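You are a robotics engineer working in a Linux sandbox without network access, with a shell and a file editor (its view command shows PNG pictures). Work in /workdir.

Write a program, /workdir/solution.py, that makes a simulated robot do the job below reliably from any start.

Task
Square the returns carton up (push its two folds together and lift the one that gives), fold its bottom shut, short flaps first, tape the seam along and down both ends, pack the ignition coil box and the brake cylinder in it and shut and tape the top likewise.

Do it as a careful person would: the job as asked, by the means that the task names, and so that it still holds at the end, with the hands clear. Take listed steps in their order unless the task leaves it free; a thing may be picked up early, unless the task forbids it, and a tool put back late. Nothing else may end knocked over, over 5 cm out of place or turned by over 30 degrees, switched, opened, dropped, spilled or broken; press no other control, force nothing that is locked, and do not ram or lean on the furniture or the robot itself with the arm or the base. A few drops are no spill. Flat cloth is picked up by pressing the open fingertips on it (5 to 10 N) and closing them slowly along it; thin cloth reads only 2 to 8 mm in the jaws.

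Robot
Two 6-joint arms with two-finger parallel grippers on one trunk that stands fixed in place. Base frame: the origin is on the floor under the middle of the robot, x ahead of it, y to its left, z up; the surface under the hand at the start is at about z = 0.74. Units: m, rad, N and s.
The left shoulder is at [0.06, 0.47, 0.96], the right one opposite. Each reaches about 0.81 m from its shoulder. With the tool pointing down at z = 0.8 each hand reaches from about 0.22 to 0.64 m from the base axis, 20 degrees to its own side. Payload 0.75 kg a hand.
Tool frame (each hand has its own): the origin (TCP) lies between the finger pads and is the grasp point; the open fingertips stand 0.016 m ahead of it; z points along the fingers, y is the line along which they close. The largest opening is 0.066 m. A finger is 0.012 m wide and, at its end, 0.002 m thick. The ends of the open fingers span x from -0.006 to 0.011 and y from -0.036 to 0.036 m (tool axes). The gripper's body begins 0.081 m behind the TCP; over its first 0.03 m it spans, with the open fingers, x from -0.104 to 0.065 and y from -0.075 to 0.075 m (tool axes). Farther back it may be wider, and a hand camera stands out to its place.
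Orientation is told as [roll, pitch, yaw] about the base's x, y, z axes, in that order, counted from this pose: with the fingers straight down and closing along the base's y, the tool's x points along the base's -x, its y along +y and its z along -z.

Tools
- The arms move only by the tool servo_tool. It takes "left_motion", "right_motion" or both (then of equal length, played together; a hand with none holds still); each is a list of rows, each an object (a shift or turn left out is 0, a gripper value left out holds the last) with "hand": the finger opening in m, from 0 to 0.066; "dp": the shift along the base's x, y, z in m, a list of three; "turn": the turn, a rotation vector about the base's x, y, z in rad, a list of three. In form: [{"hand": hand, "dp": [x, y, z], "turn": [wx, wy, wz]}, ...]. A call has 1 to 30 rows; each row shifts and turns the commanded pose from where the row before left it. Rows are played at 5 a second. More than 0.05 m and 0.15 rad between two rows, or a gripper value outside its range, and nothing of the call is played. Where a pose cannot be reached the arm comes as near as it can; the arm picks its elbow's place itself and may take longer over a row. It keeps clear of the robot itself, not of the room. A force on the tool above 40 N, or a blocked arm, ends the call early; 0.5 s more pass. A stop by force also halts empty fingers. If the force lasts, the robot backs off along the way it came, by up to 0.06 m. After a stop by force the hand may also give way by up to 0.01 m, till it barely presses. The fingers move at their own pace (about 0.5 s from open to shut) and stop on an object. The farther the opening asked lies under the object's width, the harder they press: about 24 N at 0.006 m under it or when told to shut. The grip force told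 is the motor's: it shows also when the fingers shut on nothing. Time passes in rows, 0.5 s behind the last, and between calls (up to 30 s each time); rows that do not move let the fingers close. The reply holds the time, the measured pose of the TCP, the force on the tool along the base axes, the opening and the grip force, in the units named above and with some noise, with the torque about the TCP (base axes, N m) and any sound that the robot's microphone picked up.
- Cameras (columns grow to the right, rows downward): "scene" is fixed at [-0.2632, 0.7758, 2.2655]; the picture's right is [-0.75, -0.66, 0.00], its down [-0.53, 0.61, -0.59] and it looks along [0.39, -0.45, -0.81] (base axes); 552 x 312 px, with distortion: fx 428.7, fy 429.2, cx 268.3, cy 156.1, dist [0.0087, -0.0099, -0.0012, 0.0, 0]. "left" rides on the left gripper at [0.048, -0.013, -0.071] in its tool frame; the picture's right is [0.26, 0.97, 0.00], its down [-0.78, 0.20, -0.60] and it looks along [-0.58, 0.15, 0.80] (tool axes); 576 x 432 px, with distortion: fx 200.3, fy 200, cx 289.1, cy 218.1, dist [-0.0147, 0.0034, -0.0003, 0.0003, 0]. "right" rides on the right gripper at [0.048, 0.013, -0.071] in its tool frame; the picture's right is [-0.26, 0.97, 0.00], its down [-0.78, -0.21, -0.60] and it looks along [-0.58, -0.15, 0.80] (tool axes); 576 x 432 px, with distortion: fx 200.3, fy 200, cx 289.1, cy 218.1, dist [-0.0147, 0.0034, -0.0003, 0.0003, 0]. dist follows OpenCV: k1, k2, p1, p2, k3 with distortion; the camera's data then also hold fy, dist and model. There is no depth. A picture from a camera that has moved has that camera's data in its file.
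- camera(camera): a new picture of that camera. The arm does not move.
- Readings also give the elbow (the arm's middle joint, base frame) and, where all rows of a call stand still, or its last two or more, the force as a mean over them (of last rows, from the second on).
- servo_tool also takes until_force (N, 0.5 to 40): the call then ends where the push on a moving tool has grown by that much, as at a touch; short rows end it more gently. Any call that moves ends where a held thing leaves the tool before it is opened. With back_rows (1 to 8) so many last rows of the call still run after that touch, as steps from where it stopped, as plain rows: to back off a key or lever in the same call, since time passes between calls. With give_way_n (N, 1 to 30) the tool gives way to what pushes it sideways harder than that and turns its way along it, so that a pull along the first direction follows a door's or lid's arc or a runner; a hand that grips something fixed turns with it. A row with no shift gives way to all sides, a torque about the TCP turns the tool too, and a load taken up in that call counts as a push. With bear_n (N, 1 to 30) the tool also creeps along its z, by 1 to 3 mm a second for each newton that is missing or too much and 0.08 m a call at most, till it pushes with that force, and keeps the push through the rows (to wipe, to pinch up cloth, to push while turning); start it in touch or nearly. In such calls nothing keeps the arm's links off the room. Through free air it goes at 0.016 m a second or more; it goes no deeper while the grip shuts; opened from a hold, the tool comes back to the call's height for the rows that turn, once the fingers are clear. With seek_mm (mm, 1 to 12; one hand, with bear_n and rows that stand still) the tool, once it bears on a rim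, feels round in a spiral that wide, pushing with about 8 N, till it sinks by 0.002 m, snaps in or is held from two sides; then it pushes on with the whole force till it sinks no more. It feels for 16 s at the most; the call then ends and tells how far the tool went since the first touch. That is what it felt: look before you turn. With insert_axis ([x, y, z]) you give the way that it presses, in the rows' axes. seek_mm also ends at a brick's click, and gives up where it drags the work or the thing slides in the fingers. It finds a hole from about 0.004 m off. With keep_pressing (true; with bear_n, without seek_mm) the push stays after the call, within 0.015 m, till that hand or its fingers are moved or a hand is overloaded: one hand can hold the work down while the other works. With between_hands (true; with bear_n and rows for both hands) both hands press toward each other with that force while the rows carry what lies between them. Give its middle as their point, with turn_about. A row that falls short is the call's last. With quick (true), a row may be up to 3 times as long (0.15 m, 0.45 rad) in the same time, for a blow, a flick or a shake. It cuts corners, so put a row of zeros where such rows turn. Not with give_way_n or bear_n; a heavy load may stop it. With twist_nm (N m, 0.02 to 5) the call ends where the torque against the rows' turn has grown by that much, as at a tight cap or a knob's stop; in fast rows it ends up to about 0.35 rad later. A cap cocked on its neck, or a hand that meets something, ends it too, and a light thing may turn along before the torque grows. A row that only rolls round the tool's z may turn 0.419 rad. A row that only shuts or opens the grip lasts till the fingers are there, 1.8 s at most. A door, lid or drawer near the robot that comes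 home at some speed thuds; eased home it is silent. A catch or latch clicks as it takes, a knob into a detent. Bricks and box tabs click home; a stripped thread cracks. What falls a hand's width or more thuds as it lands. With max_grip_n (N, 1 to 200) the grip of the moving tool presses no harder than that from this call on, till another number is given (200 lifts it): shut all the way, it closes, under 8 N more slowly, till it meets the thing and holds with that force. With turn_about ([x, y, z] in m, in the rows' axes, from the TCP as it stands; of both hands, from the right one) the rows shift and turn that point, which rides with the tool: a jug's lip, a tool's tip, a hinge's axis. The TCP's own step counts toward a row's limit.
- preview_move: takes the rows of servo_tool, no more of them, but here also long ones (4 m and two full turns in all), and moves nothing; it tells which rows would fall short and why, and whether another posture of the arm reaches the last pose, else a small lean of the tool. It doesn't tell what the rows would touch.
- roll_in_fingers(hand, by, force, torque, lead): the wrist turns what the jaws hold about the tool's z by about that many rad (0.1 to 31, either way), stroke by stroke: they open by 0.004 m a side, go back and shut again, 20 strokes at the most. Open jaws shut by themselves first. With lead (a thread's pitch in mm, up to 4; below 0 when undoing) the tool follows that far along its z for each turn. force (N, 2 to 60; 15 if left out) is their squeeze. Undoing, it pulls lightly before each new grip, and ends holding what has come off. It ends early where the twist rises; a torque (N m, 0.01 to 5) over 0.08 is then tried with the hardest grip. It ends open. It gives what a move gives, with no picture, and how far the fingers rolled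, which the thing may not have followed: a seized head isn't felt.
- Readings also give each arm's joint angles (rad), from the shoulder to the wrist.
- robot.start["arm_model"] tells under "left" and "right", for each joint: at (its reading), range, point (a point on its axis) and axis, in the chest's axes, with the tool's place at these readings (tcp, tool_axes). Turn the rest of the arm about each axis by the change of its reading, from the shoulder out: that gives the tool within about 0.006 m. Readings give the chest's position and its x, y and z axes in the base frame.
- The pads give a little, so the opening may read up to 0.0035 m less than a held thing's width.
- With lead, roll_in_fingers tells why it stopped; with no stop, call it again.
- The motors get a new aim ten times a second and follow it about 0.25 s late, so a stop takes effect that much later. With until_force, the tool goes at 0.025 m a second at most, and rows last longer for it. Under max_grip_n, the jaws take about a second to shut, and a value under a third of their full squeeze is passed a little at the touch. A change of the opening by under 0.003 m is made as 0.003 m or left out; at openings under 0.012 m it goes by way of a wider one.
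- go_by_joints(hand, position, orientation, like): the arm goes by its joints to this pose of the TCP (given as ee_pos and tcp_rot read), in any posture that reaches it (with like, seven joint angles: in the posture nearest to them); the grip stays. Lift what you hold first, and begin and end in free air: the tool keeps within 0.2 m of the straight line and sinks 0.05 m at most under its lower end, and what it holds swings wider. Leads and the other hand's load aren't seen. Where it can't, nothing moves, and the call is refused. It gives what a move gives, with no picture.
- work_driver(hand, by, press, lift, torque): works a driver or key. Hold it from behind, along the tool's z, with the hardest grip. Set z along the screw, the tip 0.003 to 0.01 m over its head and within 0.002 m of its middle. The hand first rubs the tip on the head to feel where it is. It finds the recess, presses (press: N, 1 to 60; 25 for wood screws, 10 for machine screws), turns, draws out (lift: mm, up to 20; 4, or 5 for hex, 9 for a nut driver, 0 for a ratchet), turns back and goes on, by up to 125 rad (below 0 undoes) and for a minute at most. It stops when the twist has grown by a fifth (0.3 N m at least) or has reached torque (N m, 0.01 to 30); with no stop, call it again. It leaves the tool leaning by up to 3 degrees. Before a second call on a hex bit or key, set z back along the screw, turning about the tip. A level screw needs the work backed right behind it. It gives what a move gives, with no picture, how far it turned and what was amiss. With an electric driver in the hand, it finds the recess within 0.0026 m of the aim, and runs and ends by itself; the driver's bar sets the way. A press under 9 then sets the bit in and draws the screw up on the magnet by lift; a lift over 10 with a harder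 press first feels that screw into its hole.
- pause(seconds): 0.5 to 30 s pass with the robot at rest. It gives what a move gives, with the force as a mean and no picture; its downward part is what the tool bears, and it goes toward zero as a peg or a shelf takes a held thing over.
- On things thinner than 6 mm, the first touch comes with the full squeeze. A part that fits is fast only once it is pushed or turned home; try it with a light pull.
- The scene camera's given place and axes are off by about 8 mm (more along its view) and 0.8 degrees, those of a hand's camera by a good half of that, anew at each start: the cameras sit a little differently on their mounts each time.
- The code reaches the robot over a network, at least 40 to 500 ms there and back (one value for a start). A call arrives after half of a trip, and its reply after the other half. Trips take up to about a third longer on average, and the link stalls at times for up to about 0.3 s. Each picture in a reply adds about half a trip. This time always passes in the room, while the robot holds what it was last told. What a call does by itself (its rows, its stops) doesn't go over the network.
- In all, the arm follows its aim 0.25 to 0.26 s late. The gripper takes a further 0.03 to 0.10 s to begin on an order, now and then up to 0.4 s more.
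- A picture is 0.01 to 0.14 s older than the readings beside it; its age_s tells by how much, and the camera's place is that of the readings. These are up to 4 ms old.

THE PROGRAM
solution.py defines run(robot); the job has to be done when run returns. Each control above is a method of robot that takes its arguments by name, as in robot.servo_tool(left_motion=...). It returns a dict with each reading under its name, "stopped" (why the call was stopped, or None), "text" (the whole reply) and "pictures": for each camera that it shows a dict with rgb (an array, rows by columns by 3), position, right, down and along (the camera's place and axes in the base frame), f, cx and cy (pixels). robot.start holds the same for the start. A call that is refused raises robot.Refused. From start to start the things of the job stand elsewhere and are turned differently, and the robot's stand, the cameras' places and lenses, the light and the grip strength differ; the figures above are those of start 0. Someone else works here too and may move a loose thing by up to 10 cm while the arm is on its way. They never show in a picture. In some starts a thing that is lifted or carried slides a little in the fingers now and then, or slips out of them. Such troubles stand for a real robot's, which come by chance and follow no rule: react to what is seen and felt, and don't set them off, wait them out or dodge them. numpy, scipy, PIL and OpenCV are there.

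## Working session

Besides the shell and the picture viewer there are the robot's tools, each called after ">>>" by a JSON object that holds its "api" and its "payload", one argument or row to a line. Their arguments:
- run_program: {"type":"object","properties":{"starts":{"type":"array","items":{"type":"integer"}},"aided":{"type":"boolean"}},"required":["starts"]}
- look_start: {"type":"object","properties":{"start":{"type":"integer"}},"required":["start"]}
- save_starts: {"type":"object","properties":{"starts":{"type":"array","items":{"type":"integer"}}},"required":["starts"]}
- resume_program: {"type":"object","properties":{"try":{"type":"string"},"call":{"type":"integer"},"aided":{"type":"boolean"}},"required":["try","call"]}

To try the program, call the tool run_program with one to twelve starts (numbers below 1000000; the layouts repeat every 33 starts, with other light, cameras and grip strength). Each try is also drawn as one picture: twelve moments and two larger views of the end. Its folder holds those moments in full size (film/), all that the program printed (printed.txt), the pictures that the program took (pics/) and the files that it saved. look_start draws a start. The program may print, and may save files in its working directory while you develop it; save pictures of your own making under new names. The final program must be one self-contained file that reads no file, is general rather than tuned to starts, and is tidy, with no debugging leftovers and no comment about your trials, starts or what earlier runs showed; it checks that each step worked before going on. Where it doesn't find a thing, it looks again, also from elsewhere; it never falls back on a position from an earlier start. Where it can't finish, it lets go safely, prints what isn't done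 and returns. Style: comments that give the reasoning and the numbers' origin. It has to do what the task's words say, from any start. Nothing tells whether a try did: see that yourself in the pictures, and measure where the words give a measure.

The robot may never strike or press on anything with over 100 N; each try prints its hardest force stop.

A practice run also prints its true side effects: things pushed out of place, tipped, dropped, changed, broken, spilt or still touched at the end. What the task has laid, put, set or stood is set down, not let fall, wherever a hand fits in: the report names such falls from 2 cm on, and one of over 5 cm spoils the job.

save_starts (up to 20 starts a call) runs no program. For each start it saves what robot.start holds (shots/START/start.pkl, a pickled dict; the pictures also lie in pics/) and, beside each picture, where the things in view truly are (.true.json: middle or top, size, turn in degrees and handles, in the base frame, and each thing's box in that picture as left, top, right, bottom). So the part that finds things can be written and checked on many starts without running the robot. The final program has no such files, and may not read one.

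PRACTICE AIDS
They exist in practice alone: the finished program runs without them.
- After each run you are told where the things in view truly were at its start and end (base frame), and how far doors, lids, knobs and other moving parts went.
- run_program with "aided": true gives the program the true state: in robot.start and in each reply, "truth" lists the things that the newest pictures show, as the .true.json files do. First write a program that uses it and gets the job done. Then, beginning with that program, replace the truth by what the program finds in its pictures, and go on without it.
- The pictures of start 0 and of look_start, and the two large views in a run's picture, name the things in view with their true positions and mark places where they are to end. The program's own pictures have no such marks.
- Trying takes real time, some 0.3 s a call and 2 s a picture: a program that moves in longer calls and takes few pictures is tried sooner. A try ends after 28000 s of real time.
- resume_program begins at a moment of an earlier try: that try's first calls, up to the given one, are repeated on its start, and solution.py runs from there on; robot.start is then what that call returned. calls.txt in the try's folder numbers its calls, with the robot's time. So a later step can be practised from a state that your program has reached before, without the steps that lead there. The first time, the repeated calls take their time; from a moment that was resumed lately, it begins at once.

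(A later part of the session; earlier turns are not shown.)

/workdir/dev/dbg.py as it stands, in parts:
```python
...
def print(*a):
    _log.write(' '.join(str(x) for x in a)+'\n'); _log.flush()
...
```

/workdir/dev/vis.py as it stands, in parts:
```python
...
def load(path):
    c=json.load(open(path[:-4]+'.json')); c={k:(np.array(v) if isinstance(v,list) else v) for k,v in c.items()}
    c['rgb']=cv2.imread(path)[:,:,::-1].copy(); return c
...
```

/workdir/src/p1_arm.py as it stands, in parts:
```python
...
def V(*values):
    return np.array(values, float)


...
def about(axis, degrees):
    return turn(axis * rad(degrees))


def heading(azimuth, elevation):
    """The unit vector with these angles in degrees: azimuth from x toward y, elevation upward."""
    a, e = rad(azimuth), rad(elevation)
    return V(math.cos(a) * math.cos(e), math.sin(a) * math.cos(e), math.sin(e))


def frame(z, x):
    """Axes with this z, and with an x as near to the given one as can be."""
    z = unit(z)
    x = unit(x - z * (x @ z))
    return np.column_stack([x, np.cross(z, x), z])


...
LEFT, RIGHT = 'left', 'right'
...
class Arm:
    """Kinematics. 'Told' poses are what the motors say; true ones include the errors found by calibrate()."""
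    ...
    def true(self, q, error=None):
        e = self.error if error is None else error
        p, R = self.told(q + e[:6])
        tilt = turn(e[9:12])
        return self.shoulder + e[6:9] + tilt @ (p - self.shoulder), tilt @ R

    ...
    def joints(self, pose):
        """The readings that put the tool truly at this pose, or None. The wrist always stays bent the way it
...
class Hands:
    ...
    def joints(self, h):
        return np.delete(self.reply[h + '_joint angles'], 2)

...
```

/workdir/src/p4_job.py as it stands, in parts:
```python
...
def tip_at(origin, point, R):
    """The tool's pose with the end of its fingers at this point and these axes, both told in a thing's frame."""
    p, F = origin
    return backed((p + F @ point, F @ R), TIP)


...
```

```bash
cd /workdir; cat src/p2_eye.py
```

```text
# ---------------------------------------------------------------------------------------------- pictures

TABLE = .74


class View:
    """A picture with its lens. Its pose is the camera's place and its axes right, down, along."""

    def __init__(self, picture):
        self.rgb = picture['rgb']
        self.size = V(*self.rgb.shape[1::-1])
        self.pose = V(*picture['position']), np.column_stack([picture[k] for k in ('right', 'down', 'along')])
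        self.focus, self.centre = V(picture['f'], picture.get('fy', picture['f'])), V(picture['cx'], picture['cy'])
        self.distortion = V(*picture.get('dist', [0] * 5))
        self.hidden = []  # boxes that stand in the way
        # Ratios of the colours do not change with the light. log(red / green) is about -0.3 on the table,
        # 0 on the robot and 0.25 on cardboard; log(red / blue) is -0.1, 0.1 and 0.7.
        r, g, b = np.log(cv2.GaussianBlur(self.rgb.astype(np.float32), (0, 0), .8) + 4).transpose(2, 0, 1)
        self.red, self.yellow, self.light = r - g, g - b, (r + g + b) / 3
        self.card = np.clip((self.red + .3) / .5, 0, 1) * np.clip((r - b + .05) / .5, 0, 1)

    def pixels(self, points, pose=None):
        p, R = pose or self.pose
        d = (points - p) @ R
        x, y = (d[..., i] / np.maximum(d[..., 2], 1e-3) for i in (0, 1))
        k1, k2, p1, p2, k3 = self.distortion
        r = np.minimum(x * x + y * y, 5)
        gain = 1 + r * (k1 + r * (k2 + r * k3))
        bent = [x * gain + 2 * p1 * x * y + p2 * r, y * gain + 2 * p2 * x * y + p1 * r]
        return np.stack(bent, -1) * self.focus + self.centre

    def rays(self, uv, pose=None):
        flat = cv2.undistortPoints(((uv - self.centre) / self.focus).reshape(-1, 1, 2), np.eye(3), self.distortion)
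        d = np.c_[flat[:, 0], np.ones(len(uv))] @ (pose or self.pose)[1].T
        return d / norm(d, axis=1, keepdims=True)

    def shows(self, uv, margin=5):
        return ((uv > margin) & (uv < self.size - 1 - margin)).all(-1)

    def cover(self, boxes, shrink=4):
        """The pixels that the boxes cover, in a picture shrunk by that much."""
        middle, axes, half = boxes
        corners = middle[:, None] + np.einsum('bij,bcj->bci', axes, half[:, None] * CORNERS)
        ahead = ((corners - self.pose[0]) @ self.pose[1][:, 2]).max(1) > .01
        mask = np.zeros((self.size[::-1] // shrink).astype(int), np.uint8)
        for uv in np.clip((self.pixels(corners[ahead]) + .5) / shrink - .5, -2000, 2000):
            cv2.fillConvexPoly(mask, cv2.convexHull(np.int32(uv * 8)), 1, shift=3)
        return mask > 0

    def small(self, image, shrink=4):
        """The image shrunk, and zero where something stands in the way."""
        image = cv2.resize(np.float32(image), np.int32(self.size // shrink), interpolation=cv2.INTER_AREA)
        return image * ~self.cover(stack(self.hidden), shrink) if self.hidden else image


CORNERS = V(*itertools.product((-1, 1), repeat=3))


def sample(image, uv):
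    return map_coordinates(image, [uv[..., 1], uv[..., 0]], order=1, mode='nearest')


def cast(origin, rays, boxes):
    """How far each ray goes till it meets one of the boxes, and that face's outward normal."""
    middle, axes, half = boxes
    start, d = np.einsum('bi,bij->bj', origin - middle, axes), np.einsum('ni,bij->nbj', rays, axes) + 1e-9
    enter = -start / d - half / abs(d)
    t = enter.max(2)
    t = np.where((t < (-start / d + half / abs(d)).min(2)) & (t > 0), t, np.inf)
    i, box = np.arange(len(rays)), t.argmin(1)
    axis = enter[i, box].argmax(1)
    return t[i, box], -axes[box, :, axis] * np.sign(d[i, box, axis])[:, None]


def edge_points(halves):
    """Points every 11 mm along the boxes' long edges: the box, the place in shares of its half sizes, the axis."""
    return stack([(box, np.roll([t, a, b], axis), axis) for box, half in enumerate(halves)
                  for axis in np.flatnonzero(half > .011)
                  for t in np.linspace(-1, 1, 2 * int(half[axis] / .0055) + 1)[1::2]
                  for a in (1, -1) for b in (1, -1)])


def located(boxes, points, chosen):
    box, share = points[0][chosen], points[1][chosen]
    return boxes[0][box] + np.einsum('nij,nj->ni', boxes[1][box], share * boxes[2][box])


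def outline(view, pose, boxes, points):
    """The edge points that should show, their outward normals in the picture, and whether the room is behind
    them (else it is a board that faces another way)."""
    (box, share, axis), eye = points, pose[0]
    i = np.arange(len(box))
    P, R = located(boxes, points, i), boxes[1][box]
    one, other = (R[i, :, (axis + k) % 3] * share[i, (axis + k) % 3, None] for k in (1, 2))
    uv = view.pixels(P, pose)
    rim = ((eye - P) * one).sum(1) * ((eye - P) * other).sum(1) < 0
    k = np.flatnonzero(rim & view.shows(uv) & ((P - eye) @ pose[1][:, 2] > .03))
    if not len(k):
        return k, np.zeros((0, 2)), np.zeros(0, bool)
    P, uv = P[k], uv[k]
    normal = (view.pixels(P + 1e-3 * R[k, :, axis[k]], pose) - uv)[:, ::-1] * V(1, -1)
    normal *= np.sign(((view.pixels(P + 1e-4 * (one + other)[k], pose) - uv) * normal).sum(1))[:, None]
    normal /= norm(normal, axis=1, keepdims=True) + 1e-12
    depth = norm(P - eye, axis=1)
    within, beside, beyond = (cast(eye, view.rays(uv + step * normal, pose), boxes) for step in (-4, 1, 4))
    free = np.isinf(beside[0]) & np.isinf(beyond[0])
    crease = np.isfinite(within[0] + beside[0] + beyond[0]) & ((within[1] * beyond[1]).sum(1) < .8)
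    keep = (free | crease) & (cast(eye, (P - eye) / depth[:, None], boxes)[0] > depth - .0015)
    for step in (-5, 5) if view.hidden else ():
        keep &= cast(eye, view.rays(uv + step * normal, pose), stack(view.hidden))[0] > depth + .03
    return k[keep], normal[keep], free[keep]


def find_edges(view, uv, normal, free, reach):
    """How far out along each normal the edge really lies, and how well it shows (0: not at all). Against the
    room the cardboard's colour ends there; against another board the brightness changes."""
    steps = np.arange(-reach - 3., reach + 4)
    line, aside = uv[:, None] + steps[:, None] * normal[:, None], V(-1, 1) * normal[:, None, ::-1]
    card, light = (sum(sample(image, line + k * aside) for k in (-2, 0, 2)) / 3 for image in (view.card, view.light))
    fall = (card[:, :-6] + card[:, 1:-5] + 2 * card[:, 2:-4] - 2 * card[:, 4:-2] - card[:, 5:-1] - card[:, 6:]) / 4
    change = 4 * abs(light[:, 2:-4] - light[:, 4:-2]) * (np.minimum(card[:, :-6], card[:, 6:]) > .5)
    score, steps = np.where(free[:, None], fall, np.minimum(change, .5 + .1 * change)), steps[3:-3]
    i, j = np.arange(len(uv)), np.clip((score * (1 - .3 * (steps / reach) ** 2)).argmax(1), 1, len(steps) - 2)
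    before, peak, after = score[i, j - 1], score[i, j], score[i, j + 1]
    found = (peak >= np.maximum(before, after)) & (peak > .18)
    fine = found * .5 * (before - after) / np.minimum(before - 2 * peak + after, -1e-6)
    return steps[j] + fine, found * np.minimum(2 * peak, 1) * np.where(free, 1, .5)


def track(views, scene, guess, spread, reaches):
    """Fits scene(x) -> (boxes, the views' poses) to the edges in the views, looking for them within fewer pixels
    each round. The guess counts as right to within spread. Gives x, its uncertainty, and for each view whether
    each point of the outline against the room was found within 1.5 pixels."""
    x, points = guess.copy(), edge_points(scene(guess)[0][2])

    def misses(x):
        boxes, poses = scene(x)
        return [((view.pixels(located(boxes, points, k), pose) - uv) * normal).sum(1)
                for view, pose, (k, normal, uv, _, _) in zip(views, poses, edges)]

    for reach in reaches:
        (boxes, poses), edges = scene(x), []
        for view, pose in zip(views, poses):
            k, normal, free = outline(view, pose, boxes, points)
            uv = view.pixels(located(boxes, points, k), pose)
            offset, weight = find_edges(view, uv, normal, free, reach)
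            edges.append((k, normal, uv + offset[:, None] * normal, weight * (free | (reach <= 6)), free))
        weight, miss, step = np.concatenate([e[3] for e in edges]), np.concatenate(misses(x)), 0 * x
        J = np.column_stack([(np.concatenate(misses(x + 1e-3 * d)) - miss) / 1e-3 for d in np.diag(spread)])
        for scale in np.geomspace(reach / 2, max(.7, reach / 8), 5):  # Geman-McClure: far misses count little
            w = weight / (1 + ((miss + J @ step) / scale) ** 2) ** 2 / (2 + scale ** 2)
            information = J.T @ (w[:, None] * J) + np.eye(len(x))
            step = -np.linalg.solve(information, J.T @ (w * miss) + (x - guess) / spread)
        x = x + step * spread
    hits = [((abs(miss) < 1.5) & (e[3] > 0))[e[4]] for miss, e in zip(misses(x), edges)]
    TRACE(views, scene(x), points, edges, misses(x))
    return x, np.sqrt(np.diag(np.linalg.inv(information))) * spread, hits


def climb(score, x, steps, rounds=3):
    """Pattern search: goes by the steps while the score grows, then by half of them."""
    best = score(x)
    for _ in range(rounds):
        gained = True
        while gained:
            gained = False
            for step in np.vstack([steps, -steps]):
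                while (new := score(x + step)) > best:
                    x, best, gained = x + step, new, True
        steps = steps / 2
    return x, best


# ---------------------------------------------------------------------------------------------- the carton

# Inside length and width, thickness of the board, length of a flap, half the height of a wall; and how far
# the hinges of the long and the short flaps lie from the middle.
LONG, SHORT, BOARD, FLAP, HALF = .24, .17, .004, .085, .0505
HINGE = (.051, .047)
FAR, R_END, NEAR, L_END = range(4)  # the walls of the standing carton; lying, the first is on the table


class Carton:
    """Four walls on a parallelogram, and a flap on both ends of each. The state is x, y, z of the middle, yaw,
    the angle at the folds (90 when square) and the angles of the flaps at the lower or near end and at the upper
    or far end (0 in line with the wall, 90 shut), in m and degrees."""

    def __init__(self, x, y, yaw, standing=False, fold=2., lower=0, upper=0):
        self.standing = standing
        self.state = V(x, y, TABLE + HINGE[0] + FLAP * math.cos(rad(np.max(lower))), yaw, fold, *[0] * 8)
        self.state[5:9], self.state[9:] = lower, upper
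        if np.min(lower) > 80:
            self.state[2] = TABLE + HINGE[0] + BOARD / 2

    def pose(self, state=None):
        """The middle, and axes that are the base's turned by the yaw."""
        x, y, z, yaw, fold = (self.state if state is None else state)[:5]
        return V(x, y, z if self.standing else TABLE + BOARD + SHORT / 2 * math.sin(rad(fold))), about(Z, yaw)

    def boards(self, state=None):
        state = self.state if state is None else state
        fold, flaps = rad(state[4]), rad(state[5:]).reshape(2, 4)
        rise = SHORT / 2 * V(0, -math.cos(fold), math.sin(fold))
        corners, out = [Y * LONG / 2 - rise, -Y * LONG / 2 - rise, -Y * LONG / 2 + rise, Y * LONG / 2 + rise], []
        for i in range(4):
            a, b = corners[i], corners[(i + 1) % 4]
            half, along = norm(b - a) / 2, unit(b - a)
            normal = V(0, -along[2], along[1])
            middle = (a + b + normal * BOARD) / 2
            out.append((middle, (X, along, normal), (HALF, half, BOARD / 2)))
            for end, angle in zip((-X, X), flaps[:, i]):
                u, n = end * math.cos(angle) - normal * math.sin(angle), end * math.sin(angle) + normal * math.cos(angle)
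                out.append((middle + end * HINGE[i % 2] + u * FLAP / 2, (u, along, n),
                            (FLAP / 2, half - (.001, .003)[i % 2], BOARD / 2)))
        (middle, axes, half), (p, R) = stack(out), self.pose(state)
        R = R @ about(Y, -90) if self.standing else R
        return p + middle @ R.T, R @ axes.transpose(0, 2, 1), half

    def search(self, views, span, folds=None):
        """Moves the model, within span (m, m, degrees), to where it covers most cardboard and least else."""
        gains = [view.small(np.clip(4 * view.card - 2.4, -1, 1)) for view in views]
        steps, found = V(.05, .05, 20), []

        def score(d):
            R = about(Z, d[2])
            boxes = p + V(d[0], d[1], 0) + (middle - p) @ R.T, R @ axes, half
            return sum(gain[view.cover(boxes)].sum() for view, gain in zip(views, gains))

        for self.state[4] in folds or self.state[4:5].copy():
            (middle, axes, half), (p, _) = self.boards(), self.pose()
            grid = itertools.product(*(np.arange(-(s // d), s // d + 1) * d for s, d in zip(span, steps)))
            found.append((*climb(score, V(*max(grid, key=score)), np.diag(steps / 2), 4), self.state[4]))
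        shift, _, self.state[4] = max(found, key=lambda entry: entry[1])
        self.state[[0, 1, 3]] += shift

    def fit(self, views, spread, slack=(.0015, .003), reaches=(14, 10, 6, 4, 3, 3)):
        """Fits the state to the views' edges; each camera may be off by slack (m, rad). Gives the share of the
        outline that was found, and the number of points found."""
        def scene(x):
            errors = x[13:].reshape(-1, 6)
            return self.boards(x[:13]), [(v.pose[0] + e[:3], turn(e[3:]) @ v.pose[1]) for v, e in zip(views, errors)]

        x, doubt, hits = track(views, scene, np.r_[self.state, np.zeros(6 * len(views))],
                               np.r_[np.maximum(spread, 1e-6), np.tile(np.repeat(slack, 3), len(views))], reaches)
        self.state, self.doubt, hits = x[:13], doubt[:13], np.concatenate(hits)
        return hits.sum() / max(len(hits), 1), hits.sum()
```

```bash
cd /workdir; cat src/p3_base.py
```

```text
# ---------------------------------------------------------------------------------------------- moving and looking

def block(low, high):
    return (V(*low) + high) / 2, np.eye(3), (V(*high) - low) / 2


TABLE_TOP = block((-1, -2, 0), (2, 2, TABLE))
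PLATFORM = block((-.4, -.56, .78), (.185, .56, .85))  # the robot's own deck overhangs the table
POSTS = [block((0, y - .06, .85), (.12, y + .06, 1)) for y in (.47, -.47)]  # the arms' feet
PARK = {h: (V(.35, .42 * side, 1.09), DOWN) for h, side in SIDE.items()}


class Workplace(Hands):
    """Knows what stands around, finds clear ways through it, and takes pictures."""

    def __init__(self, robot):
        super().__init__(robot)
        self.carton = None
        self.things = {}  # name: box
        self.load = {h: np.zeros((0, 4)) for h in SIDE}  # balls that fill what a hand holds, in the tool's axes
        # Till they are seen, the leaflet is taken to stand as near as leaves room for the flat carton.
        self.things['leaflet'] = V(.55, -.15, .87), about(Y, 35), V(.015, .4, .165)

    def room(self, carton=True):
        boxes = [TABLE_TOP, PLATFORM, *POSTS, *self.things.values()]
        return stack(boxes + (list(zip(*self.carton.boards())) if carton and self.carton else []))

    def balls(self, h, q, width=None):
        middles, radii = self.arm[h].balls(q, self.width(h) if width is None else width)
        p, R = self.arm[h].true(q)
        return np.vstack([middles, p + self.load[h][:, :3] @ R.T]), np.r_[radii, self.load[h][:, 3]]

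    def clearance(self, h, width=None, carton=True):
        """A function that tells how far the arm at joint angles q is from the room and from the other arm."""
        other = LEFT if h == RIGHT else RIGHT
        room, (others, sizes) = self.room(carton), self.balls(other, self.joints(other))

        def gap(q):
            middles, radii = self.balls(h, q, width)
            apart = (norm(middles[:, None] - others, axis=2) - sizes).min(1) - .01
            return (np.minimum(box_distance(middles, room).min(1), apart) - radii).min()
        return gap

    def travel(self, h, pose, width=None, margin=.025):
        """Goes to the pose by the joints, by way of up to two raised poses if the direct way is not clear."""
        arm, gap = self.arm[h], self.clearance(h, None if width is None else max(width, self.width(h)))
        start, goal = self.q[h], arm.joints(pose)
        if goal is None:
            raise Trouble(f'the {h} hand cannot reach {np.round(pose[0], 2)}')
        ends = [(arm.true(q)[0], gap(q)) for q in (start, goal)]

        def clear(a, b):  # near an end the way may be as tight as the end itself
            return all(gap(q) > min(margin, *(g - .003 + .2 * norm(arm.true(q)[0] - p) for p, g in ends))
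                       for q in self.sweep(h, a, b))

        def raised(pose):
            poses = [shifted(backed(pose, back), Z * up + Y * SIDE[h] * out)
                     for back, up, out in itertools.product((0, .06), (0, .06, .13, .22), (0, .12))]
            return [q for q in map(arm.joints, poses[1:] + [PARK[h]]) if q is not None and gap(q) > margin]

        ways = [[start, goal]]
        if not clear(start, goal):
            firsts = [start] + [q for q in raised(self.aim[h]) if clear(start, q)]
            lasts = [goal] + [q for q in raised(pose) if clear(q, goal)]
            park = arm.joints(PARK[h])
            ways = [[start, a, *c, b, goal] for a in firsts for b in lasts for c in ([], [park])]
            ways.sort(key=lambda way: norm(np.diff(way, axis=0) * V(2, 2, 2, 1, 1, .5), axis=1).sum())
        for way in ways:
            if all(clear(a, b) for a, b in zip(way[1:-2], way[2:-1])):
                path = [q for a, b in zip(way, way[1:]) if a is not b for q in self.sweep(h, a, b)]
                return self.play({h: [arm.true(q) for q in path + [goal]]},
                                 grip=None if width is None else {h: width}, free=True)
        raise Trouble(f'no clear way for the {h} hand to {np.round(pose[0], 2)}')

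    def hiding(self, camera):
        """Boxes that hold the parts of the robot that the camera may see."""
        boxes = [PLATFORM, *POSTS]
        for h, arm in self.arm.items():
            q, (p, R), spare = self.joints(h), self.pose(h), .001 if h == camera else .008
            parts = [((0, s * (self.width(h) / 2 + half[1] - .003), z), half) for s in (1, -1) for z, half in (
                (.008, (.011, .005, .01)), (-.01, (.017, .009, .01)), (-.03, (.025, .013, .011)), (-.06, (.03, .016, .02)))]
            parts += [(ball[:3], [.85 * ball[3]] * 3) for ball in self.load[h]]
            if h != camera:
                parts += [((0, 0, -.096), (.024, .077, .017)), ((-.02, 0, -.15), (.085, .035, .075))]
                _, _, elbow, wrist = arm.links(q)
                boxes += [((a + b) / 2, frame(b - a, V(.1, .2, 1)), V(.05, .05, norm(b - a) / 2 + .04))
                          for a, b in ((elbow, wrist), (arm.shoulder, elbow))]
            boxes += [(p + R @ V(*middle), R, V(*half) + spare) for middle, half in parts]
        return boxes

    def picture(self, camera):
        view = View(self.call('camera', camera=camera)['pictures'][camera])
        view.hidden = self.hiding(camera)
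        if camera in SIDE:
            view.hand, view.q = camera, self.joints(camera)
            p, R = self.arm[camera].told(view.q)
            view.mount = R.T @ (view.pose[0] - p), R.T @ view.pose[1]
            view.pose = self.arm[camera].camera(view.q, view.mount)
        return view

    def viewpoints(self, h, target, distances, elevations, azimuths=range(0, 360, 30)):
        """Joint angles, clear of everything, that put the target in the half of the picture that the fingers
        leave free: that is 12 degrees off the tool's axis, seen from the camera."""
        gap, out = self.clearance(h, 0), []
        for distance, elevation, azimuth, roll in itertools.product(distances, elevations, azimuths, range(0, 360, 40)):
            R = frame(-heading(azimuth, elevation), heading(azimuth + 90, 0)) @ about(Z, roll) @ about(Y, 12)
            q = self.arm[h].joints((target + distance * heading(azimuth, elevation) - R @ V(.048, 0, -.071), R))
            if q is not None and q[4] > .3 and .6 < q[2] < 2.6 and q[1] > -.8 and abs(q[5]) < 2.7 and abs(q[3]) < 1.8 and gap(q) > .04:
                out.append(q)
        return out

    def find_flat_carton(self):
        """Looks from above in two ways, with the other arm out of the fixed camera's way."""
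        for h in SIDE:
            self.travel(h, PARK[h], 0)
        views = [self.picture('scene')]
        for place, lean in ((V(.3, -.17, 1.13), 0), (V(.33, -.2, 1.13), -22)):
            self.travel(RIGHT, (place, about(Y, lean) @ DOWN))
            views.append(self.picture(RIGHT))
        self.carton = Carton(.38, -.2, 0)
        self.carton.search(views, (.2, .25, 40))

    def calibrate(self):
        """Finds each arm's errors from ten pictures of the flat carton, taken in postures as unlike as can be.
        That brings the hands from 2 to 6 degrees off to within about 2 mm."""
        views = []
        for h in (RIGHT, LEFT):
            choice = np.array(self.viewpoints(h, self.carton.pose()[0], (.27, .35, .46), (48, 62, 78)))
            choice, weights = choice[[self.arm[h].true(q)[0][2] > .9 for q in choice]], V(1.5, 1.5, 1.5, 1.5, 1.5, .7)
            chosen = [choice[norm(choice - self.q[h], axis=1).argmin()]]
            while len(chosen) < 10:
                chosen.append(choice[norm((choice[:, None] - chosen) * weights, axis=2).min(1).argmax()])
            while chosen:
                q = chosen.pop(int(np.argmin(norm(chosen - self.q[h], axis=1))))
                self.travel(h, self.arm[h].true(q))
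                views.append(self.picture(h))
            self.travel(h, PARK[h])

        def scene(x):
            state, errors = self.carton.state.copy(), dict(zip(SIDE, x[3:].reshape(2, -1)))
            state[[0, 1, 3]] = x[:3]
            return self.carton.boards(state), [self.arm[v.hand].camera(v.q, v.mount, errors[v.hand]) for v in views]

        x, _, hits = track(views, scene, np.r_[self.carton.state[[0, 1, 3]], np.zeros(36)],
                           np.r_[.03, .03, 6, Arm.SPREAD, Arm.SPREAD], (36, 28, 20, 14, 8, 5, 3, 3))
        LOG('calib', [(int(h.sum()), len(h)) for h in hits], x[:3], *np.round(x[3:].reshape(2, -1) * 1000).astype(int))
        if sum(h.sum() < .5 * len(h) for h in hits) > 1:
            return False
        self.carton.state[[0, 1, 3]] = x[:3]
        for h, error in zip(SIDE, x[3:].reshape(2, -1)):
            self.arm[h].error = error
            self.aim[h] = self.arm[h].true(self.q[h])
        return True
```

```bash
cd /workdir; cat src/p4_job.py src/p5_flaps.py; cat dev/m4.py dev/harness.py dev/mk.py dev/dry.py dev/l.sh dev/env.py
```

```text
# ---------------------------------------------------------------------------------------------- the carton's tube

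def tip_at(origin, point, R):
    """The tool's pose with the end of its fingers at this point and these axes, both told in a thing's frame."""
    p, F = origin
    return backed((p + F @ point, F @ R), TIP)


def on_table(x, y, yaw):
    return V(x, y, TABLE), about(Z, yaw)


class Tube(Workplace):

    def look(self, h, target, azimuth, elevation, distance=.33):
        """A picture from about this direction."""
        choice = self.viewpoints(h, target, (distance, distance + .08), (elevation - 10, elevation, elevation + 12),
                                 range(azimuth - 50, azimuth + 51, 25))
        wish = target + distance * heading(azimuth, elevation)

        def cost(q):
            p, R = self.arm[h].true(q)
            return 10 * norm(p + R @ V(.048, 0, -.071) - wish) + .3 * norm(q - self.q[h]) + abs(R[2, 1])
        self.travel(h, self.arm[h].true(min(choice, key=cost)), 0)
        return self.picture(h)

    def see_lying(self, folds=(2,)):
        c = self.carton
        views = [self.look(h, c.pose()[0], 180 - 40 * SIDE[h], 55, .36) for h in (RIGHT, LEFT)]
        c.search(views, (.1, .1, 0), folds)
        return c.fit(views, V(.01, .01, 0, 3, 5 * (len(folds) > 1), *[1] * 8))

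    def see_standing(self, spread=3):
        c = self.carton
        views = [self.look(h, c.pose()[0] + Z * .05, 180 - 50 * SIDE[h], 48, .33) for h in (RIGHT, LEFT)]
        c.search(views, (.05, .05, 0))
        return c.fit(views, V(.01, .01, .002, 3, 4, *[1] * 4, *[spread] * 4))

    def drag_flat(self, goal):
        """Slides the flat carton with the open fingertips on its middle. It slides on the table at 0.55 times
        the load; the fingers grip it better than that."""
        down = about(Y, -15) @ DOWN
        start, end = (tip_at(on_table(*spot), Z * .014, down) for spot in (self.carton.state[[0, 1, 3]], goal))
        self.travel(RIGHT, shifted(start, Z * .05), OPEN)
        self.to({RIGHT: shifted(start, Z * .006)}, .008)
        self.touch([RIGHT])
        end[0][2] = self.aim[RIGHT][0][2]
        self.press({RIGHT: 5 * unit(end[0] - start[0]) - 10 * Z})
        self.to({RIGHT: end}, .01)
        self.press({RIGHT: -3 * Z})
        self.by({RIGHT: Z * .06}, .015, free=True)
        self.carton.state[[0, 1, 3]] = goal

    def folds(self):
        """A frame on the table at the lying carton's left fold, and where in it the right fold is at an angle."""
        p, R = self.carton.pose()
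        origin = V(*p[:2], TABLE) + R @ Y * (LONG + SHORT * math.cos(rad(self.carton.state[4]))) / 2, R
        return origin, lambda angle: V(0, -LONG - SHORT * math.cos(rad(angle)), BOARD + SHORT * math.sin(rad(angle)))

    def set_fold(self, origin, angle):
        self.carton.state[:2] = (origin[0] - origin[1] @ Y * (LONG + SHORT * math.cos(rad(angle))) / 2)[:2]
        self.carton.state[4] = angle

    def fingertips_down(self, origin, places):
        """Sets shut fingertips on the table just outside these places; gives their poses moved in to the places."""
        poses = {h: tip_at(origin, place, frame(heading(-90 * SIDE[h], -50), -X)) for h, place in places.items()}
        out = {h: SIDE[h] * origin[1][:, 1] for h in places}
        for h in places:
            self.travel(h, shifted(poses[h], .012 * out[h] + .04 * Z), 0)
        self.to({h: shifted(poses[h], .008 * out[h] + .006 * Z) for h in places}, .006)
        self.touch(places)
        return {h: (V(*poses[h][0][:2], self.aim[h][0][2]), poses[h][1]) for h in places}

    def open_flat(self, height=.0084, force=22):
        """Pushes the two folds together and lifts the right one, which gives. The push has a lever of only
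        3.5 mm on the creases, so it must go into the lower board on the left and the upper one on the right."""
        origin, fold = self.folds()
        R = origin[1]
        poses = self.fingertips_down(origin, {LEFT: Y * .003, RIGHT: Y * (fold(2)[1] - .003)})

        def lifted(angle):
            return shifted(poses[RIGHT], Z * height + R @ (fold(angle) - fold(2)))

        self.to({LEFT: shifted(poses[LEFT], R @ V(0, .004, .001)), RIGHT: shifted(lifted(2), -.004 * R[:, 1])}, .003,
                free=True)
        self.settle([RIGHT])
        for angle, push in ((2, 3), (2, 10), (3, force), (12, force), (25, .6 * force), (40, 6), (55, 4), (70, 3), (85, 3)):
            self.to({LEFT: poses[LEFT], RIGHT: lifted(angle)}, .006, push={h: -push * SIDE[h] * R[:, 1] for h in SIDE})
        self.hold([RIGHT], 20)
        self.through({RIGHT: [shifted(lifted(a), -.004 * Z) for a in (70, 55, 40, 28)]}, .008, push={RIGHT: 0 * Z})
        self.by({h: R @ V(0, .04 * SIDE[h], .01) for h in SIDE}, .01, free=True)
        self.by({h: Z * .08 for h in SIDE}, free=True)
        self.set_fold(origin, 25)

    def overfold(self):
        """The creases spring back by about 45 degrees, so the tube is folded on to its stop at 135. The open jaws
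        straddle the right fold and press the tube on the table, since the left hand has to make way."""
        origin, fold = self.folds()
        R, start = origin[1], self.carton.state[4]

        def straddle(angle, back=0.):
            axes, half = frame(heading(90, -max(45, angle / 2)), -X), rad(max(angle, 90) / 2)
            depth = OPEN / 2 / math.tan(half) - BOARD / math.sin(half)
            return tip_at(origin, fold(angle) + (depth - back) * axes[:, 2], axes)

        stop = self.fingertips_down(origin, {LEFT: Y * .005})[LEFT]
        self.to({LEFT: shifted(stop, Z * .001)}, .003)
        self.travel(RIGHT, straddle(start, .07), OPEN)
        self.to({RIGHT: straddle(start, .01)}, .01, free=True)
        self.through({RIGHT: [straddle(a, .005) for a in np.linspace(start, max(start, 75), 5)]}, .008, push={RIGHT: 3 * R[:, 1]})
        self.through({RIGHT: [straddle(a) for a in (85, 92)]}, .006, push={RIGHT: R[:, 1] - 8 * Z})
        self.by({LEFT: R @ V(0, .04, .04)}, .02, free=True)
        self.by({LEFT: R @ V(0, .1, .1)}, free=True)
        self.through({RIGHT: [straddle(a) for a in (105, 115, 125, 135)]}, .006, push={RIGHT: 2 * R[:, 1] - 10 * Z})
        self.hold([RIGHT], 25)
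        self.through({RIGHT: [straddle(a) for a in (125, 115, 105, 97)]}, .006, push={RIGHT: -3 * Z})
        self.to({RIGHT: straddle(88, .01)}, .004, free=True)
        self.to({RIGHT: straddle(88, .08)}, .015, free=True)
        self.set_fold(origin, 88)

    def carry(self, spot, angle=0):
        """Takes the carton between both hands by its end walls, turns it by the angle about its long axis (at 90
        the side that faces the robot goes up) and stands it on the spot. The open fingertips of a hand lie 66 mm
        apart on a wall, so friction turns the carton with them. Near the table the hands lean about that line,
        by less than the 15 degrees up to which the fingertips grip."""
        c = self.carton
        p, R = c.pose()
        flip = abs(angle) == 180
        new = Carton(*spot, True, c.state[4], *((c.state[9:], c.state[5:9]) if flip else (c.state[5:9], c.state[9:])))
        goal, up = new.pose()[0], -Z if flip else Z  # what is up at the low end of the way

        def hands(middle, yaw, turned, lean=0, out=0.):
            origin = middle, about(Z, yaw) @ about(Y, turned)
            return {h: tip_at(origin, .022 * up + Y * side * (LONG / 2 + BOARD + out),
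                              about(X, side * lean) @ frame(-Y * side, -up)) for h, side in SIDE.items()}

        def squeeze(yaw):
            return {h: -9 * side * heading(yaw + 90, 0) for h, side in SIDE.items()}

        yaw, high = c.state[3], TABLE + .2 if angle else p[2] + .006
        lean = (12, 12) if not angle else (12, -12) if flip else (12, 0)
        for h, pose in hands(p + Z * .01, yaw, 0, lean[0], .04).items():
            self.travel(h, pose, OPEN)
        self.to(hands(p - Z * .005, yaw, 0, lean[0], .008), .01, free=True)
        self.to(hands(p, yaw, 0, lean[0]), .002, push=squeeze(yaw))
        self.to(hands(V(*p[:2], high), yaw, 0, 0 if angle else 12), .012)
        for share in np.linspace(0, 1, 4)[1:]:
            now = yaw + share * (spot[2] - yaw)
            self.to(hands(V(*(p + share * (goal - p))[:2], high), now, share * angle, 0 if angle else 12), .015,
                    push=squeeze(now))
        self.to(hands(goal + Z * (.015 if angle else .005), spot[2], angle, lean[1]), .01)
        self.to(hands(goal - Z * .004, spot[2], angle, lean[1]), .003)
        self.to(hands(goal, spot[2], angle, lean[1], .01), .003, free=True)
        self.to(hands(goal + Z * .02, spot[2], angle, lean[1], .05), .015, free=True)
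        self.carton = new


# ---------------------------------------------------------------------------------------------- the flaps

END, EDGE = (LONG + BOARD) / 2, (SHORT + BOARD) / 2  # from the middle to the hinges of the short and long flaps


class Flaps(Tube):

    def top(self):
        """A frame in the middle of the standing carton's upper end, level with the long flaps' hinges."""
        p, R = self.carton.pose()
        return p + Z * HINGE[0], R

    def fold_pair(self, poses, normal, angles, forces):
        """Folds two flaps at once, so that the pushes cancel. poses(angle, radius) are the hands' on the flaps. A
        crease keeps 0.6 of its angle once it has been held for some seconds."""
        for h, pose in poses(-20, .08).items():
            self.travel(h, shifted(pose, Z * .05), 0)
        self.to(poses(-15), .012, free=True)
        for angle, force in zip(angles, forces):
            self.to(poses(angle), .006, push={h: -force * normal(h, angle) for h in SIDE})
        self.hold(SIDE, 30)
        self.through({h: [poses(a)[h] for a in np.linspace(angles[-1], .4 * angles[-1], 4)] for h in SIDE}, .008, free=True)
        self.by({h: Z * .1 + .02 * side * self.top()[1][:, 1] for h, side in SIDE.items()}, .02, free=True)

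    def fold_short_flaps(self):
        """Folded to 154 degrees, which upright fingers just allow, they stay flat by themselves."""
        top = self.top()

        def poses(angle, radius=.05):
            point = V(0, END, HINGE[1] - HINGE[0]) + radius * heading(-90, 90 - angle) + .005 * heading(90, angle)
            lean = np.interp(angle, (60, 130), (25, 0))
            return {h: tip_at(top, point * V(1, side, 1), frame(heading(-90 * side, lean - 90), -Y * side))
                    for h, side in SIDE.items()}

        self.fold_pair(poses, lambda h, angle: top[1] @ heading(90 * SIDE[h], angle),
                       (15, 45, 75, 105, 130, 145, 156), (6, 7, 7, 6, 5, 4, 4))
        self.carton.state[[9 + R_END, 9 + L_END]] = 92

    def fold_long_flaps(self):
        """The left hand takes the near flap and the right hand the far one, each leaning to its own side."""
        top = self.top()

        def poses(angle, radius=.068):
            point = V(-EDGE, .012, 0) + radius * heading(0, 90 - angle) + .005 * heading(180, angle)
            return {h: tip_at(top, point * V(side, side, 1), frame(heading(-90 * side, -48), Z))
                    for h, side in SIDE.items()}

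        self.fold_pair(poses, lambda h, angle: top[1] @ heading(90 + 90 * SIDE[h], angle),
                       (10, 30, 50, 70, 90), (6, 7, 7, 7, 7))
        self.carton.state[[9 + FAR, 9 + NEAR]] = 54

    def hold_flaps(self):
        """The left hand's open fingers come down on both long flaps and press them flat."""
        top = self.top()

        def pose(height):
            return tip_at(top, V(0, .04, height), frame(heading(-90, -55), Z))

        self.travel(LEFT, pose(.09), OPEN)
        self.to({LEFT: pose(.055)}, .01, free=True)
        self.to({LEFT: pose(.006)}, .005, push={LEFT: -14 * Z})


class Job(Flaps):
    pass
def main(s):
    s.fold_short_flaps(); s.tell()
    s.carry((.33,-.18,5)); s.tell()
    LOG(s.see_standing(6)); s.model(); s.mark('short'); s.loud=True
    s.fold_long_flaps(); s.loud=False
    LOG(s.see_standing(10)); s.model(); s.mark('long'); s.loud=True
    s.hold_flaps()

# ======================= development only
import pickle, base64, traceback, time, zlib
np.set_printoptions(suppress=True,precision=4,linewidth=250)
_log=open('log.txt','w'); _n=[0]
def LOG(*a): _log.write(' '.join(str(x) for x in a)+'\n'); _log.flush()
def mm(v): return ','.join('%d'%round(1000*x) for x in v)
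def TRACE(views,scene,points,edges,miss):
    boxes,poses=scene; _n[0]+=1
    for i,view in enumerate(views[:3]):
        im=view.rgb[:,:,::-1].copy(); k,n,uv,w,free=edges[i]; m=view.pixels(located(boxes,points,k),poses[i])
        for j in range(len(k)):
            cv2.circle(im,tuple(int(round(t)) for t in m[j]),1,((0,255,0) if free[j] else (255,255,0)) if w[j]>0 and abs(miss[i][j])<1.5 else (0,0,255) if free[j] else (255,0,255),-1)
        cv2.imwrite('fit%03d_%d.jpg'%(DEV[0].n,i),im)
DEV=[None,None]; RAW=[]
def SAVE(name,im): cv2.imwrite('%s%03d.jpg'%(name,DEV[0].n),im)
class Dev(Job):
    loud=False
    def call(s,tool,**kw):
        r=super().call(tool,**kw); s.n+=1; s.note(r); DEV[1]=r
        x=[l for l in r['text'].split('\n') if l and not l.startswith(('taken','left_','right_','chest','t: ','truth')) and 'joints allow' not in l]
        if x: LOG('  NOTE #%d'%s.n,[l[:150] for l in x])
        return r
    def play(s,paths,*a,**k):
        super().play(paths,*a,**k)
        if s.loud: s.tell([h for h in SIDE if h in paths])
    def note(s,r):
        t=r.get('truth') or []; s.seen=[x['name'].replace('returns carton ','') for x in t]; s.T.update(zip(s.seen,t))
    def real(s):
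        T=s.T; o=''
        if 'left wall' in s.seen and 'right wall' in s.seen:
            a,b=(V(*T[n]['centre']) for n in ('left wall','right wall')); o+=' c(%s) y%.1f'%(mm((a+b)/2),(np.degrees(math.atan2(*(a-b)[1::-1])))%180-90)
        else:
            for n in ('left wall','right wall','back wall'):
                if n in s.seen: o+=' %s(%s)'%(n[0],mm(T[n]['centre'])); break
        for n in ['left wall','right wall','back wall']:
            if n in s.seen: o+=' W%g'%round(T[n]['now'] if n!='back wall' else 180-T[n]['now'],1); break
        for e in ['bottom','top']:
            o+=' '+e[0]+':'+','.join('%s%d'%(w[0],round(T[w+' '+e+' flap']['now'])) for w in ['left','right','front','back'] if w+' '+e+' flap' in s.seen)
        return o
    def tell(s,hands=(),tag=''):
        o='#%d t%.0f %s'%(s.n,s.reply['t'],tag)
        for h in hands: o+=' %s(%s) e%s F%s w%.0f'%(h[0].upper(),mm(s.pose(h)[0]),mm(s.lag(h)),mm(V(*s.reply[h+'_contact_force'])/1000),s.width(h)*1000)
        LOG(o+s.real())
    def model(s,tag=''):
        c=s.carton; LOG('   model',tag,'c(%s) y%.1f W%.1f'%(mm(c.pose()[0]),*c.state[3:5]),np.round(c.state[5:]).astype(int),'| true'+s.real())
    def mark(s,name):
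        if 't' not in DEV[1]: s.call('pause',seconds=.5)
        d={k:v for k,v in s.__dict__.items() if k not in('robot','reply','views')}
        d['arm']={h:a.error for h,a in s.arm.items()}; d['carton']=s.carton and s.carton.__dict__
        pickle.dump(d,open('mark_%s_%d.pkl'%(name,s.n),'wb')); LOG('== mark',name,s.n,'t%.0f cpu%.0f'%(s.reply['t'],time.process_time()))
def run(robot):
    s=DEV[0]=Dev(robot); s.n=0; s.T={}; s.note(robot.start)
    if STATE:
        d=pickle.loads(zlib.decompress(base64.b64decode(STATE)))
        for h,e in d.pop('arm').items(): s.arm[h].error=e
        c=d.pop('carton')
        if c: s.carton=Carton(0,0,0); s.carton.__dict__.update(c)
        s.__dict__.update(d)
    try: main(s)
    except Exception: LOG('\n'.join(l for l in traceback.format_exc().split('\n') if '^' not in l and '~~' not in l)[-500:]); s.tell(SIDE)
"""mk.py main.py [run[:start] mark]  -> solution.py"""
import sys,glob,base64,zlib,py_compile
s=''.join(open(f).read() for f in sorted(glob.glob('/workdir/src/p[0-9]*.py')))+open('/workdir/dev/harness.py').read()+open('/workdir/dev/'+sys.argv[1]).read()
st=''
if len(sys.argv)>2:
    r=sys.argv[2].split(':'); f=sorted(glob.glob('/workdir/runs/%03d_start%s/mark_%s_*.pkl'%(int(r[0]),r[1] if len(r)>1 else '*',sys.argv[3])))[0]
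    st=base64.b64encode(zlib.compress(open(f,'rb').read())).decode(); print('resume',f.split('/')[3],f.split('_')[-1][:-4])
open('/workdir/solution.py','w').write(s+'\nSTATE=%r\n'%st); py_compile.compile('/workdir/solution.py',doraise=True)
"""dry.py: runs solution.py against the kinematic stand-in"""
import os,sys,tempfile,pickle,numpy as np
os.chdir(tempfile.mkdtemp()); G={}; exec(compile(open('/workdir/solution.py').read(),'solution.py','exec'),G)
src=open('/workdir/dev/fake.py').read().replace('from env import *','').replace('LOG=print','')
G['start']=lambda n: pickle.load(open('/workdir/shots/%d/start.pkl'%n,'rb')); exec(src,G)
f=G['Fake'](0)
if G['STATE']:
    import zlib,base64; d=pickle.loads(zlib.decompress(base64.b64decode(G['STATE']))); f.q=dict(d['q']); f.cmd=dict(d['sent']); f.start=dict(f.reply(),pictures=f.start['pictures'])
G['Carton'].search=lambda *a,**k:None; G['Carton'].fit=lambda *a,**k:(1,200)
G['Hands'].touch=lambda *a,**k:None
G['run'](f); L=open('log.txt').read().split('\n'); print('\n'.join(L[-int(sys.argv[1]) if len(sys.argv)>1 else -8:]),f.calls,'calls')
#!/bin/bash
# l.sh [lines] : tail of the logs of the last run
d=$(ls -d /workdir/runs/* | tail -1); n=$(basename $d | cut -c1-3); for d in /workdir/runs/${n}_*; do echo == $(basename $d); cat $d/log.txt $d/printed.txt | tail -${1:-60} | cut -c1-${2:-260}; done
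import pickle, json, glob, time, sys
for f in sorted(glob.glob('/workdir/src/p[0-9]*.py')): exec(compile(open(f).read(),f,'exec'))
np.set_printoptions(suppress=True,precision=4,linewidth=200)
LAST=[]
def LOG(*a): print(*a)
def SAVE(n,im): cv2.imwrite('/workdir/view/%s.png'%n,im)
def TRACE(*a): LAST[:]=a
def drawn(i=0,scale=1):
    views,(boxes,poses),points,edges,miss=LAST; view=views[i]
    im=cv2.resize(view.rgb[:,:,::-1],None,fx=scale,fy=scale,interpolation=cv2.INTER_CUBIC)
    k,n,uv,w,free=edges[i]; m=view.pixels(located(boxes,points,k),poses[i])
    for j in range(len(k)):
        cv2.circle(im,tuple(int(round(t)) for t in (m[j]+.5)*scale-.5),1,((0,255,0) if free[j] else (255,255,0)) if w[j]>0 and abs(miss[i][j])<1.5 else (0,0,255) if free[j] else (255,0,255),-1)
    return im
def sheet(ims,cols,name='a',size=None):
    ims=[cv2.resize(i,size or ims[0].shape[1::-1],interpolation=cv2.INTER_AREA) for i in ims]
    while len(ims)%cols: ims.append(np.zeros_like(ims[0]))
    cv2.imwrite('/workdir/view/%s.png'%name,np.vstack([np.hstack(ims[i:i+cols]) for i in range(0,len(ims),cols)]))
def start(n): return pickle.load(open('/workdir/shots/%d/start.pkl'%n,'rb'))
def truth(n):
    T={}
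    for c in ('scene','left','right'):
        for t in json.load(open('/workdir/shots/%d/pics/000_%s.true.json'%(n,c)))['things']: T[t['name'].replace('returns carton ','')]=t
    return T
```

```bash
cd /workdir/dev; cat > a.py <<'E'
from env import *
a=Arm(LEFT)
for yc in (-.1,-.14,-.18,-.2):
  for el in (45,55,65,75):
   for xs,nm in ((Z,'camup'),(-Z,'camdown')):
    top=(V(.33,yc,.846),about(Z,5))
    o=[]
    for hgt in (.09,.055,.006):
        q=a.joints(tip_at(top,V(0,.04,hgt),frame(heading(-90,-el),xs)))
        o.append(None if q is None else np.round(q,2))
    print(yc,el,nm,o[0],o[2])
E
python3 a.py; python3 -c "
import json
d=json.load(open('/workdir/shots/0/pics/000_scene.true.json'))
for t in d['things']: print(t)
" | cut -c1-420
```

```text
-0.1 45 camup [0.98 0.43 1.55 0.7  0.56 2.15] [0.98 0.57 1.63 1.02 0.41 1.79]
-0.1 45 camdown [ 0.98  0.43  1.55  0.7   0.56 -0.99] [ 0.98  0.57  1.63  1.02  0.41 -1.35]
-0.1 55 camup [1.01 0.49 1.37 0.39 0.77 2.46] [1.01 0.6  1.48 0.51 0.57 2.3 ]
-0.1 55 camdown [ 1.01  0.49  1.37  0.39  0.77 -0.68] [ 1.01  0.6   1.48  0.51  0.57 -0.84]
-0.1 65 camup [1.04 0.58 1.15 0.21 1.02 2.62] [1.04 0.66 1.29 0.25 0.81 2.56]
-0.1 65 camdown [ 1.04  0.58  1.15  0.21  1.02 -0.52] [ 1.04  0.66  1.29  0.25  0.81 -0.59]
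-0.1 75 camup [1.07 0.72 0.86 0.11 1.32 2.71] [1.07 0.77 1.05 0.12 1.08 2.68]
-0.1 75 camdown [ 1.07  0.72  0.86  0.11  1.32 -0.43] [ 1.07  0.77  1.05  0.12  1.08 -0.46]
-0.14 45 camup [1.03 0.54 1.36 0.6  0.59 2.29] [1.03 0.66 1.45 0.84 0.43 2.01]
-0.14 45 camdown [ 1.03  0.54  1.36  0.6   0.59 -0.85] [ 1.03  0.66  1.45  0.84  0.43 -1.13]
-0.14 55 camup [1.05 0.61 1.16 0.33 0.83 2.55] [1.05 0.71 1.28 0.42 0.63 2.44]
-0.14 55 camdown [ 1.05  0.61  1.16  0.33  0.83 -0.59] [ 1.05  0.71  1.28  0.42  0.63 -0.71]
-0.14 65 camup [1.08 0.73 0.88 0.19 1.13 2.69] [1.08 0.79 1.05 0.21 0.91 2.64]
-0.14 65 camdown [ 1.08  0.73  0.88  0.19  1.13 -0.45] [ 1.08  0.79  1.05  0.21  0.91 -0.51]
-0.14 75 camup None [1.1  0.95 0.71 0.1  1.24 2.74]
-0.14 75 camdown None [ 1.1   0.95  0.71  0.1   1.24 -0.4 ]
-0.18 45 camup [1.07 0.66 1.14 0.49 0.65 2.43] [1.07 0.77 1.24 0.67 0.48 2.23]
-0.18 45 camdown [ 1.07  0.66  1.14  0.49  0.65 -0.71] [ 1.07  0.77  1.24  0.67  0.48 -0.92]
-0.18 55 camup [1.09 0.76 0.88 0.28 0.94 2.65] [1.09 0.84 1.03 0.34 0.73 2.55]
-0.18 55 camdown [ 1.09  0.76  0.88  0.28  0.94 -0.5 ] [ 1.09  0.84  1.03  0.34  0.73 -0.59]
-0.18 65 camup None [1.11 0.97 0.7  0.18 1.06 2.71]
-0.18 65 camdown None [ 1.11  0.97  0.7   0.18  1.06 -0.43]
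-0.18 75 camup None None
-0.18 75 camdown None None
-0.2 45 camup [1.08 0.74 1.01 0.44 0.7  2.5 ] [1.08 0.84 1.12 0.59 0.52 2.33]
-0.2 45 camdown [ 1.08  0.74  1.01  0.44  0.7  -0.64] [ 1.08  0.84  1.12  0.59  0.52 -0.82]
-0.2 55 camup [1.1  0.87 0.68 0.25 1.02 2.69] [1.1  0.92 0.87 0.3  0.8  2.61]
-0.2 55 camdown [ 1.1   0.87  0.68  0.25  1.02 -0.45] [ 1.1   0.92  0.87  0.3   0.8  -0.53]
-0.2 65 camup None None
-0.2 65 camdown None None
-0.2 75 camup None None
-0.2 75 camdown None None
{'name': 'returns carton', 'centre': [0.352, -0.065, 0.742], 'size': [0.24, 0.101, 0.004], 'yaw': -90.0, 'tilt': 0, 'foot_top_z': [0.74, 0.743]}
{'name': 'ignition coil box', 'centre': [0.461, 0.373, 0.767], 'size': [0.11, 0.05, 0.055], 'yaw': -166.0, 'tilt': 0, 'foot_top_z': [0.74, 0.795], 'box': [182, 207, 214, 234]}
{'name': 'returns carton inside', 'top': [0.307, -0.065, 0.828], 'size': [0.228, 0.158], 'yaw': -90.0}
{'name': 'brake cylinder', 'centre': [0.409, 0.245, 0.763], 'size': [0.092, 0.038, 0.046], 'yaw': 80.0, 'tilt': 0, 'foot_top_z': [0.74, 0.786], 'box': [221, 199, 238, 215]}
{'name': 'returns carton left wall', 'centre': [0.352, -0.03, 0.749], 'moves': 'turns', 'axis': [-1.0, 0.0, 0.0], 'pivot': [0.352, -0.115, 0.75], 'now': 2.0, 'shut_open': [90.0, 0.0], 'box': [265, 155, 307, 193]}
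{'name': 'returns carton left bottom flap', 'centre': [0.262, -0.03, 0.749], 'handles': [[0.227, -0.057, 0.75]], 'moves': 'turns', 'axis': [0.0, -1.0, 0.03], 'pivot': [0.305, -0.03, 0.749], 'now': 0.0, 'shut_open': [90.0, 0.0], 'box': [282, 167, 323, 204]}
{'name': 'returns carton front bottom flap', 'centre': [0.258, -0.065, 0.742], 'handles': [[0.223, -0.026, 0.742]], 'moves': 'turns', 'axis': [0.0, 1.0, 0.0], 'pivot': [0.301, -0.065, 0.742], 'now': 0.0, 'shut_open': [90.0, 0.0], 'box': [283, 168, 333, 205]}
{'name': 'returns carton left top flap', 'centre': [0.442, -0.03, 0.749], 'handles': [[0.477, -0.03, 0.749]], 'moves': 'turns', 'axis': [0.0, 1.0, -0.03], 'pivot': [0.399, -0.03, 0.749], 'now': 0.0, 'shut_open': [90.0, 0.0], 'box': [253, 145, 290, 179]}
{'name': 'returns carton front top flap', 'centre': [0.446, -0.065, 0.742], 'handles': [[0.481, -0.065, 0.742]], 'moves': 'turns', 'axis': [0.0, -1.0, 0.0], 'pivot': [0.403, -0.065, 0.742], 'now': 0.0, 'shut_open': [90.0, 0.0], 'box': [255, 144, 290, 178]}
{'name': 'returns carton back wall', 'centre': [0.352, -0.235, 0.752], 'moves': 'turns', 'axis': [-1.0, 0.0, 0.0], 'pivot': [0.352, -0.355, 0.75], 'now': 178.0, 'shut_open': [90.0, 0.0], 'box': [290, 123, 341, 168]}
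{'name': 'returns carton back bottom flap', 'centre': [0.258, -0.235, 0.752], 'handles': [[0.223, -0.274, 0.752]], 'moves': 'turns', 'axis': [0.0, -1.0, 0.0], 'pivot': [0.301, -0.235, 0.752], 'now': 0.0, 'shut_open': [90.0, 0.0], 'box': [309, 135, 356, 178]}
{'name': 'returns carton back top flap', 'centre': [0.446, -0.235, 0.752], 'handles': [[0.481, -0.235, 0.752]], 'moves': 'turns', 'axis': [0.0, 1.0, 0.0], 'pivot': [0.403, -0.235, 0.752], 'now': 0.0, 'shut_open': [90.0, 0.0], 'box': [276, 115, 322, 154]}
{'name': 'carton leaflet', 'centre': [0.682, -0.15, 0.873], 'size': [0.42, 0.193, 0.265], 'yaw': -90.0, 'tilt': 0, 'foot_top_z': [0.74, 1.005], 'box': [200, 48, 289, 147]}
```

```bash
cd /workdir/dev; python3 mk.py m4.py 74:0 up
```

```text
resume 074_start0 135
```

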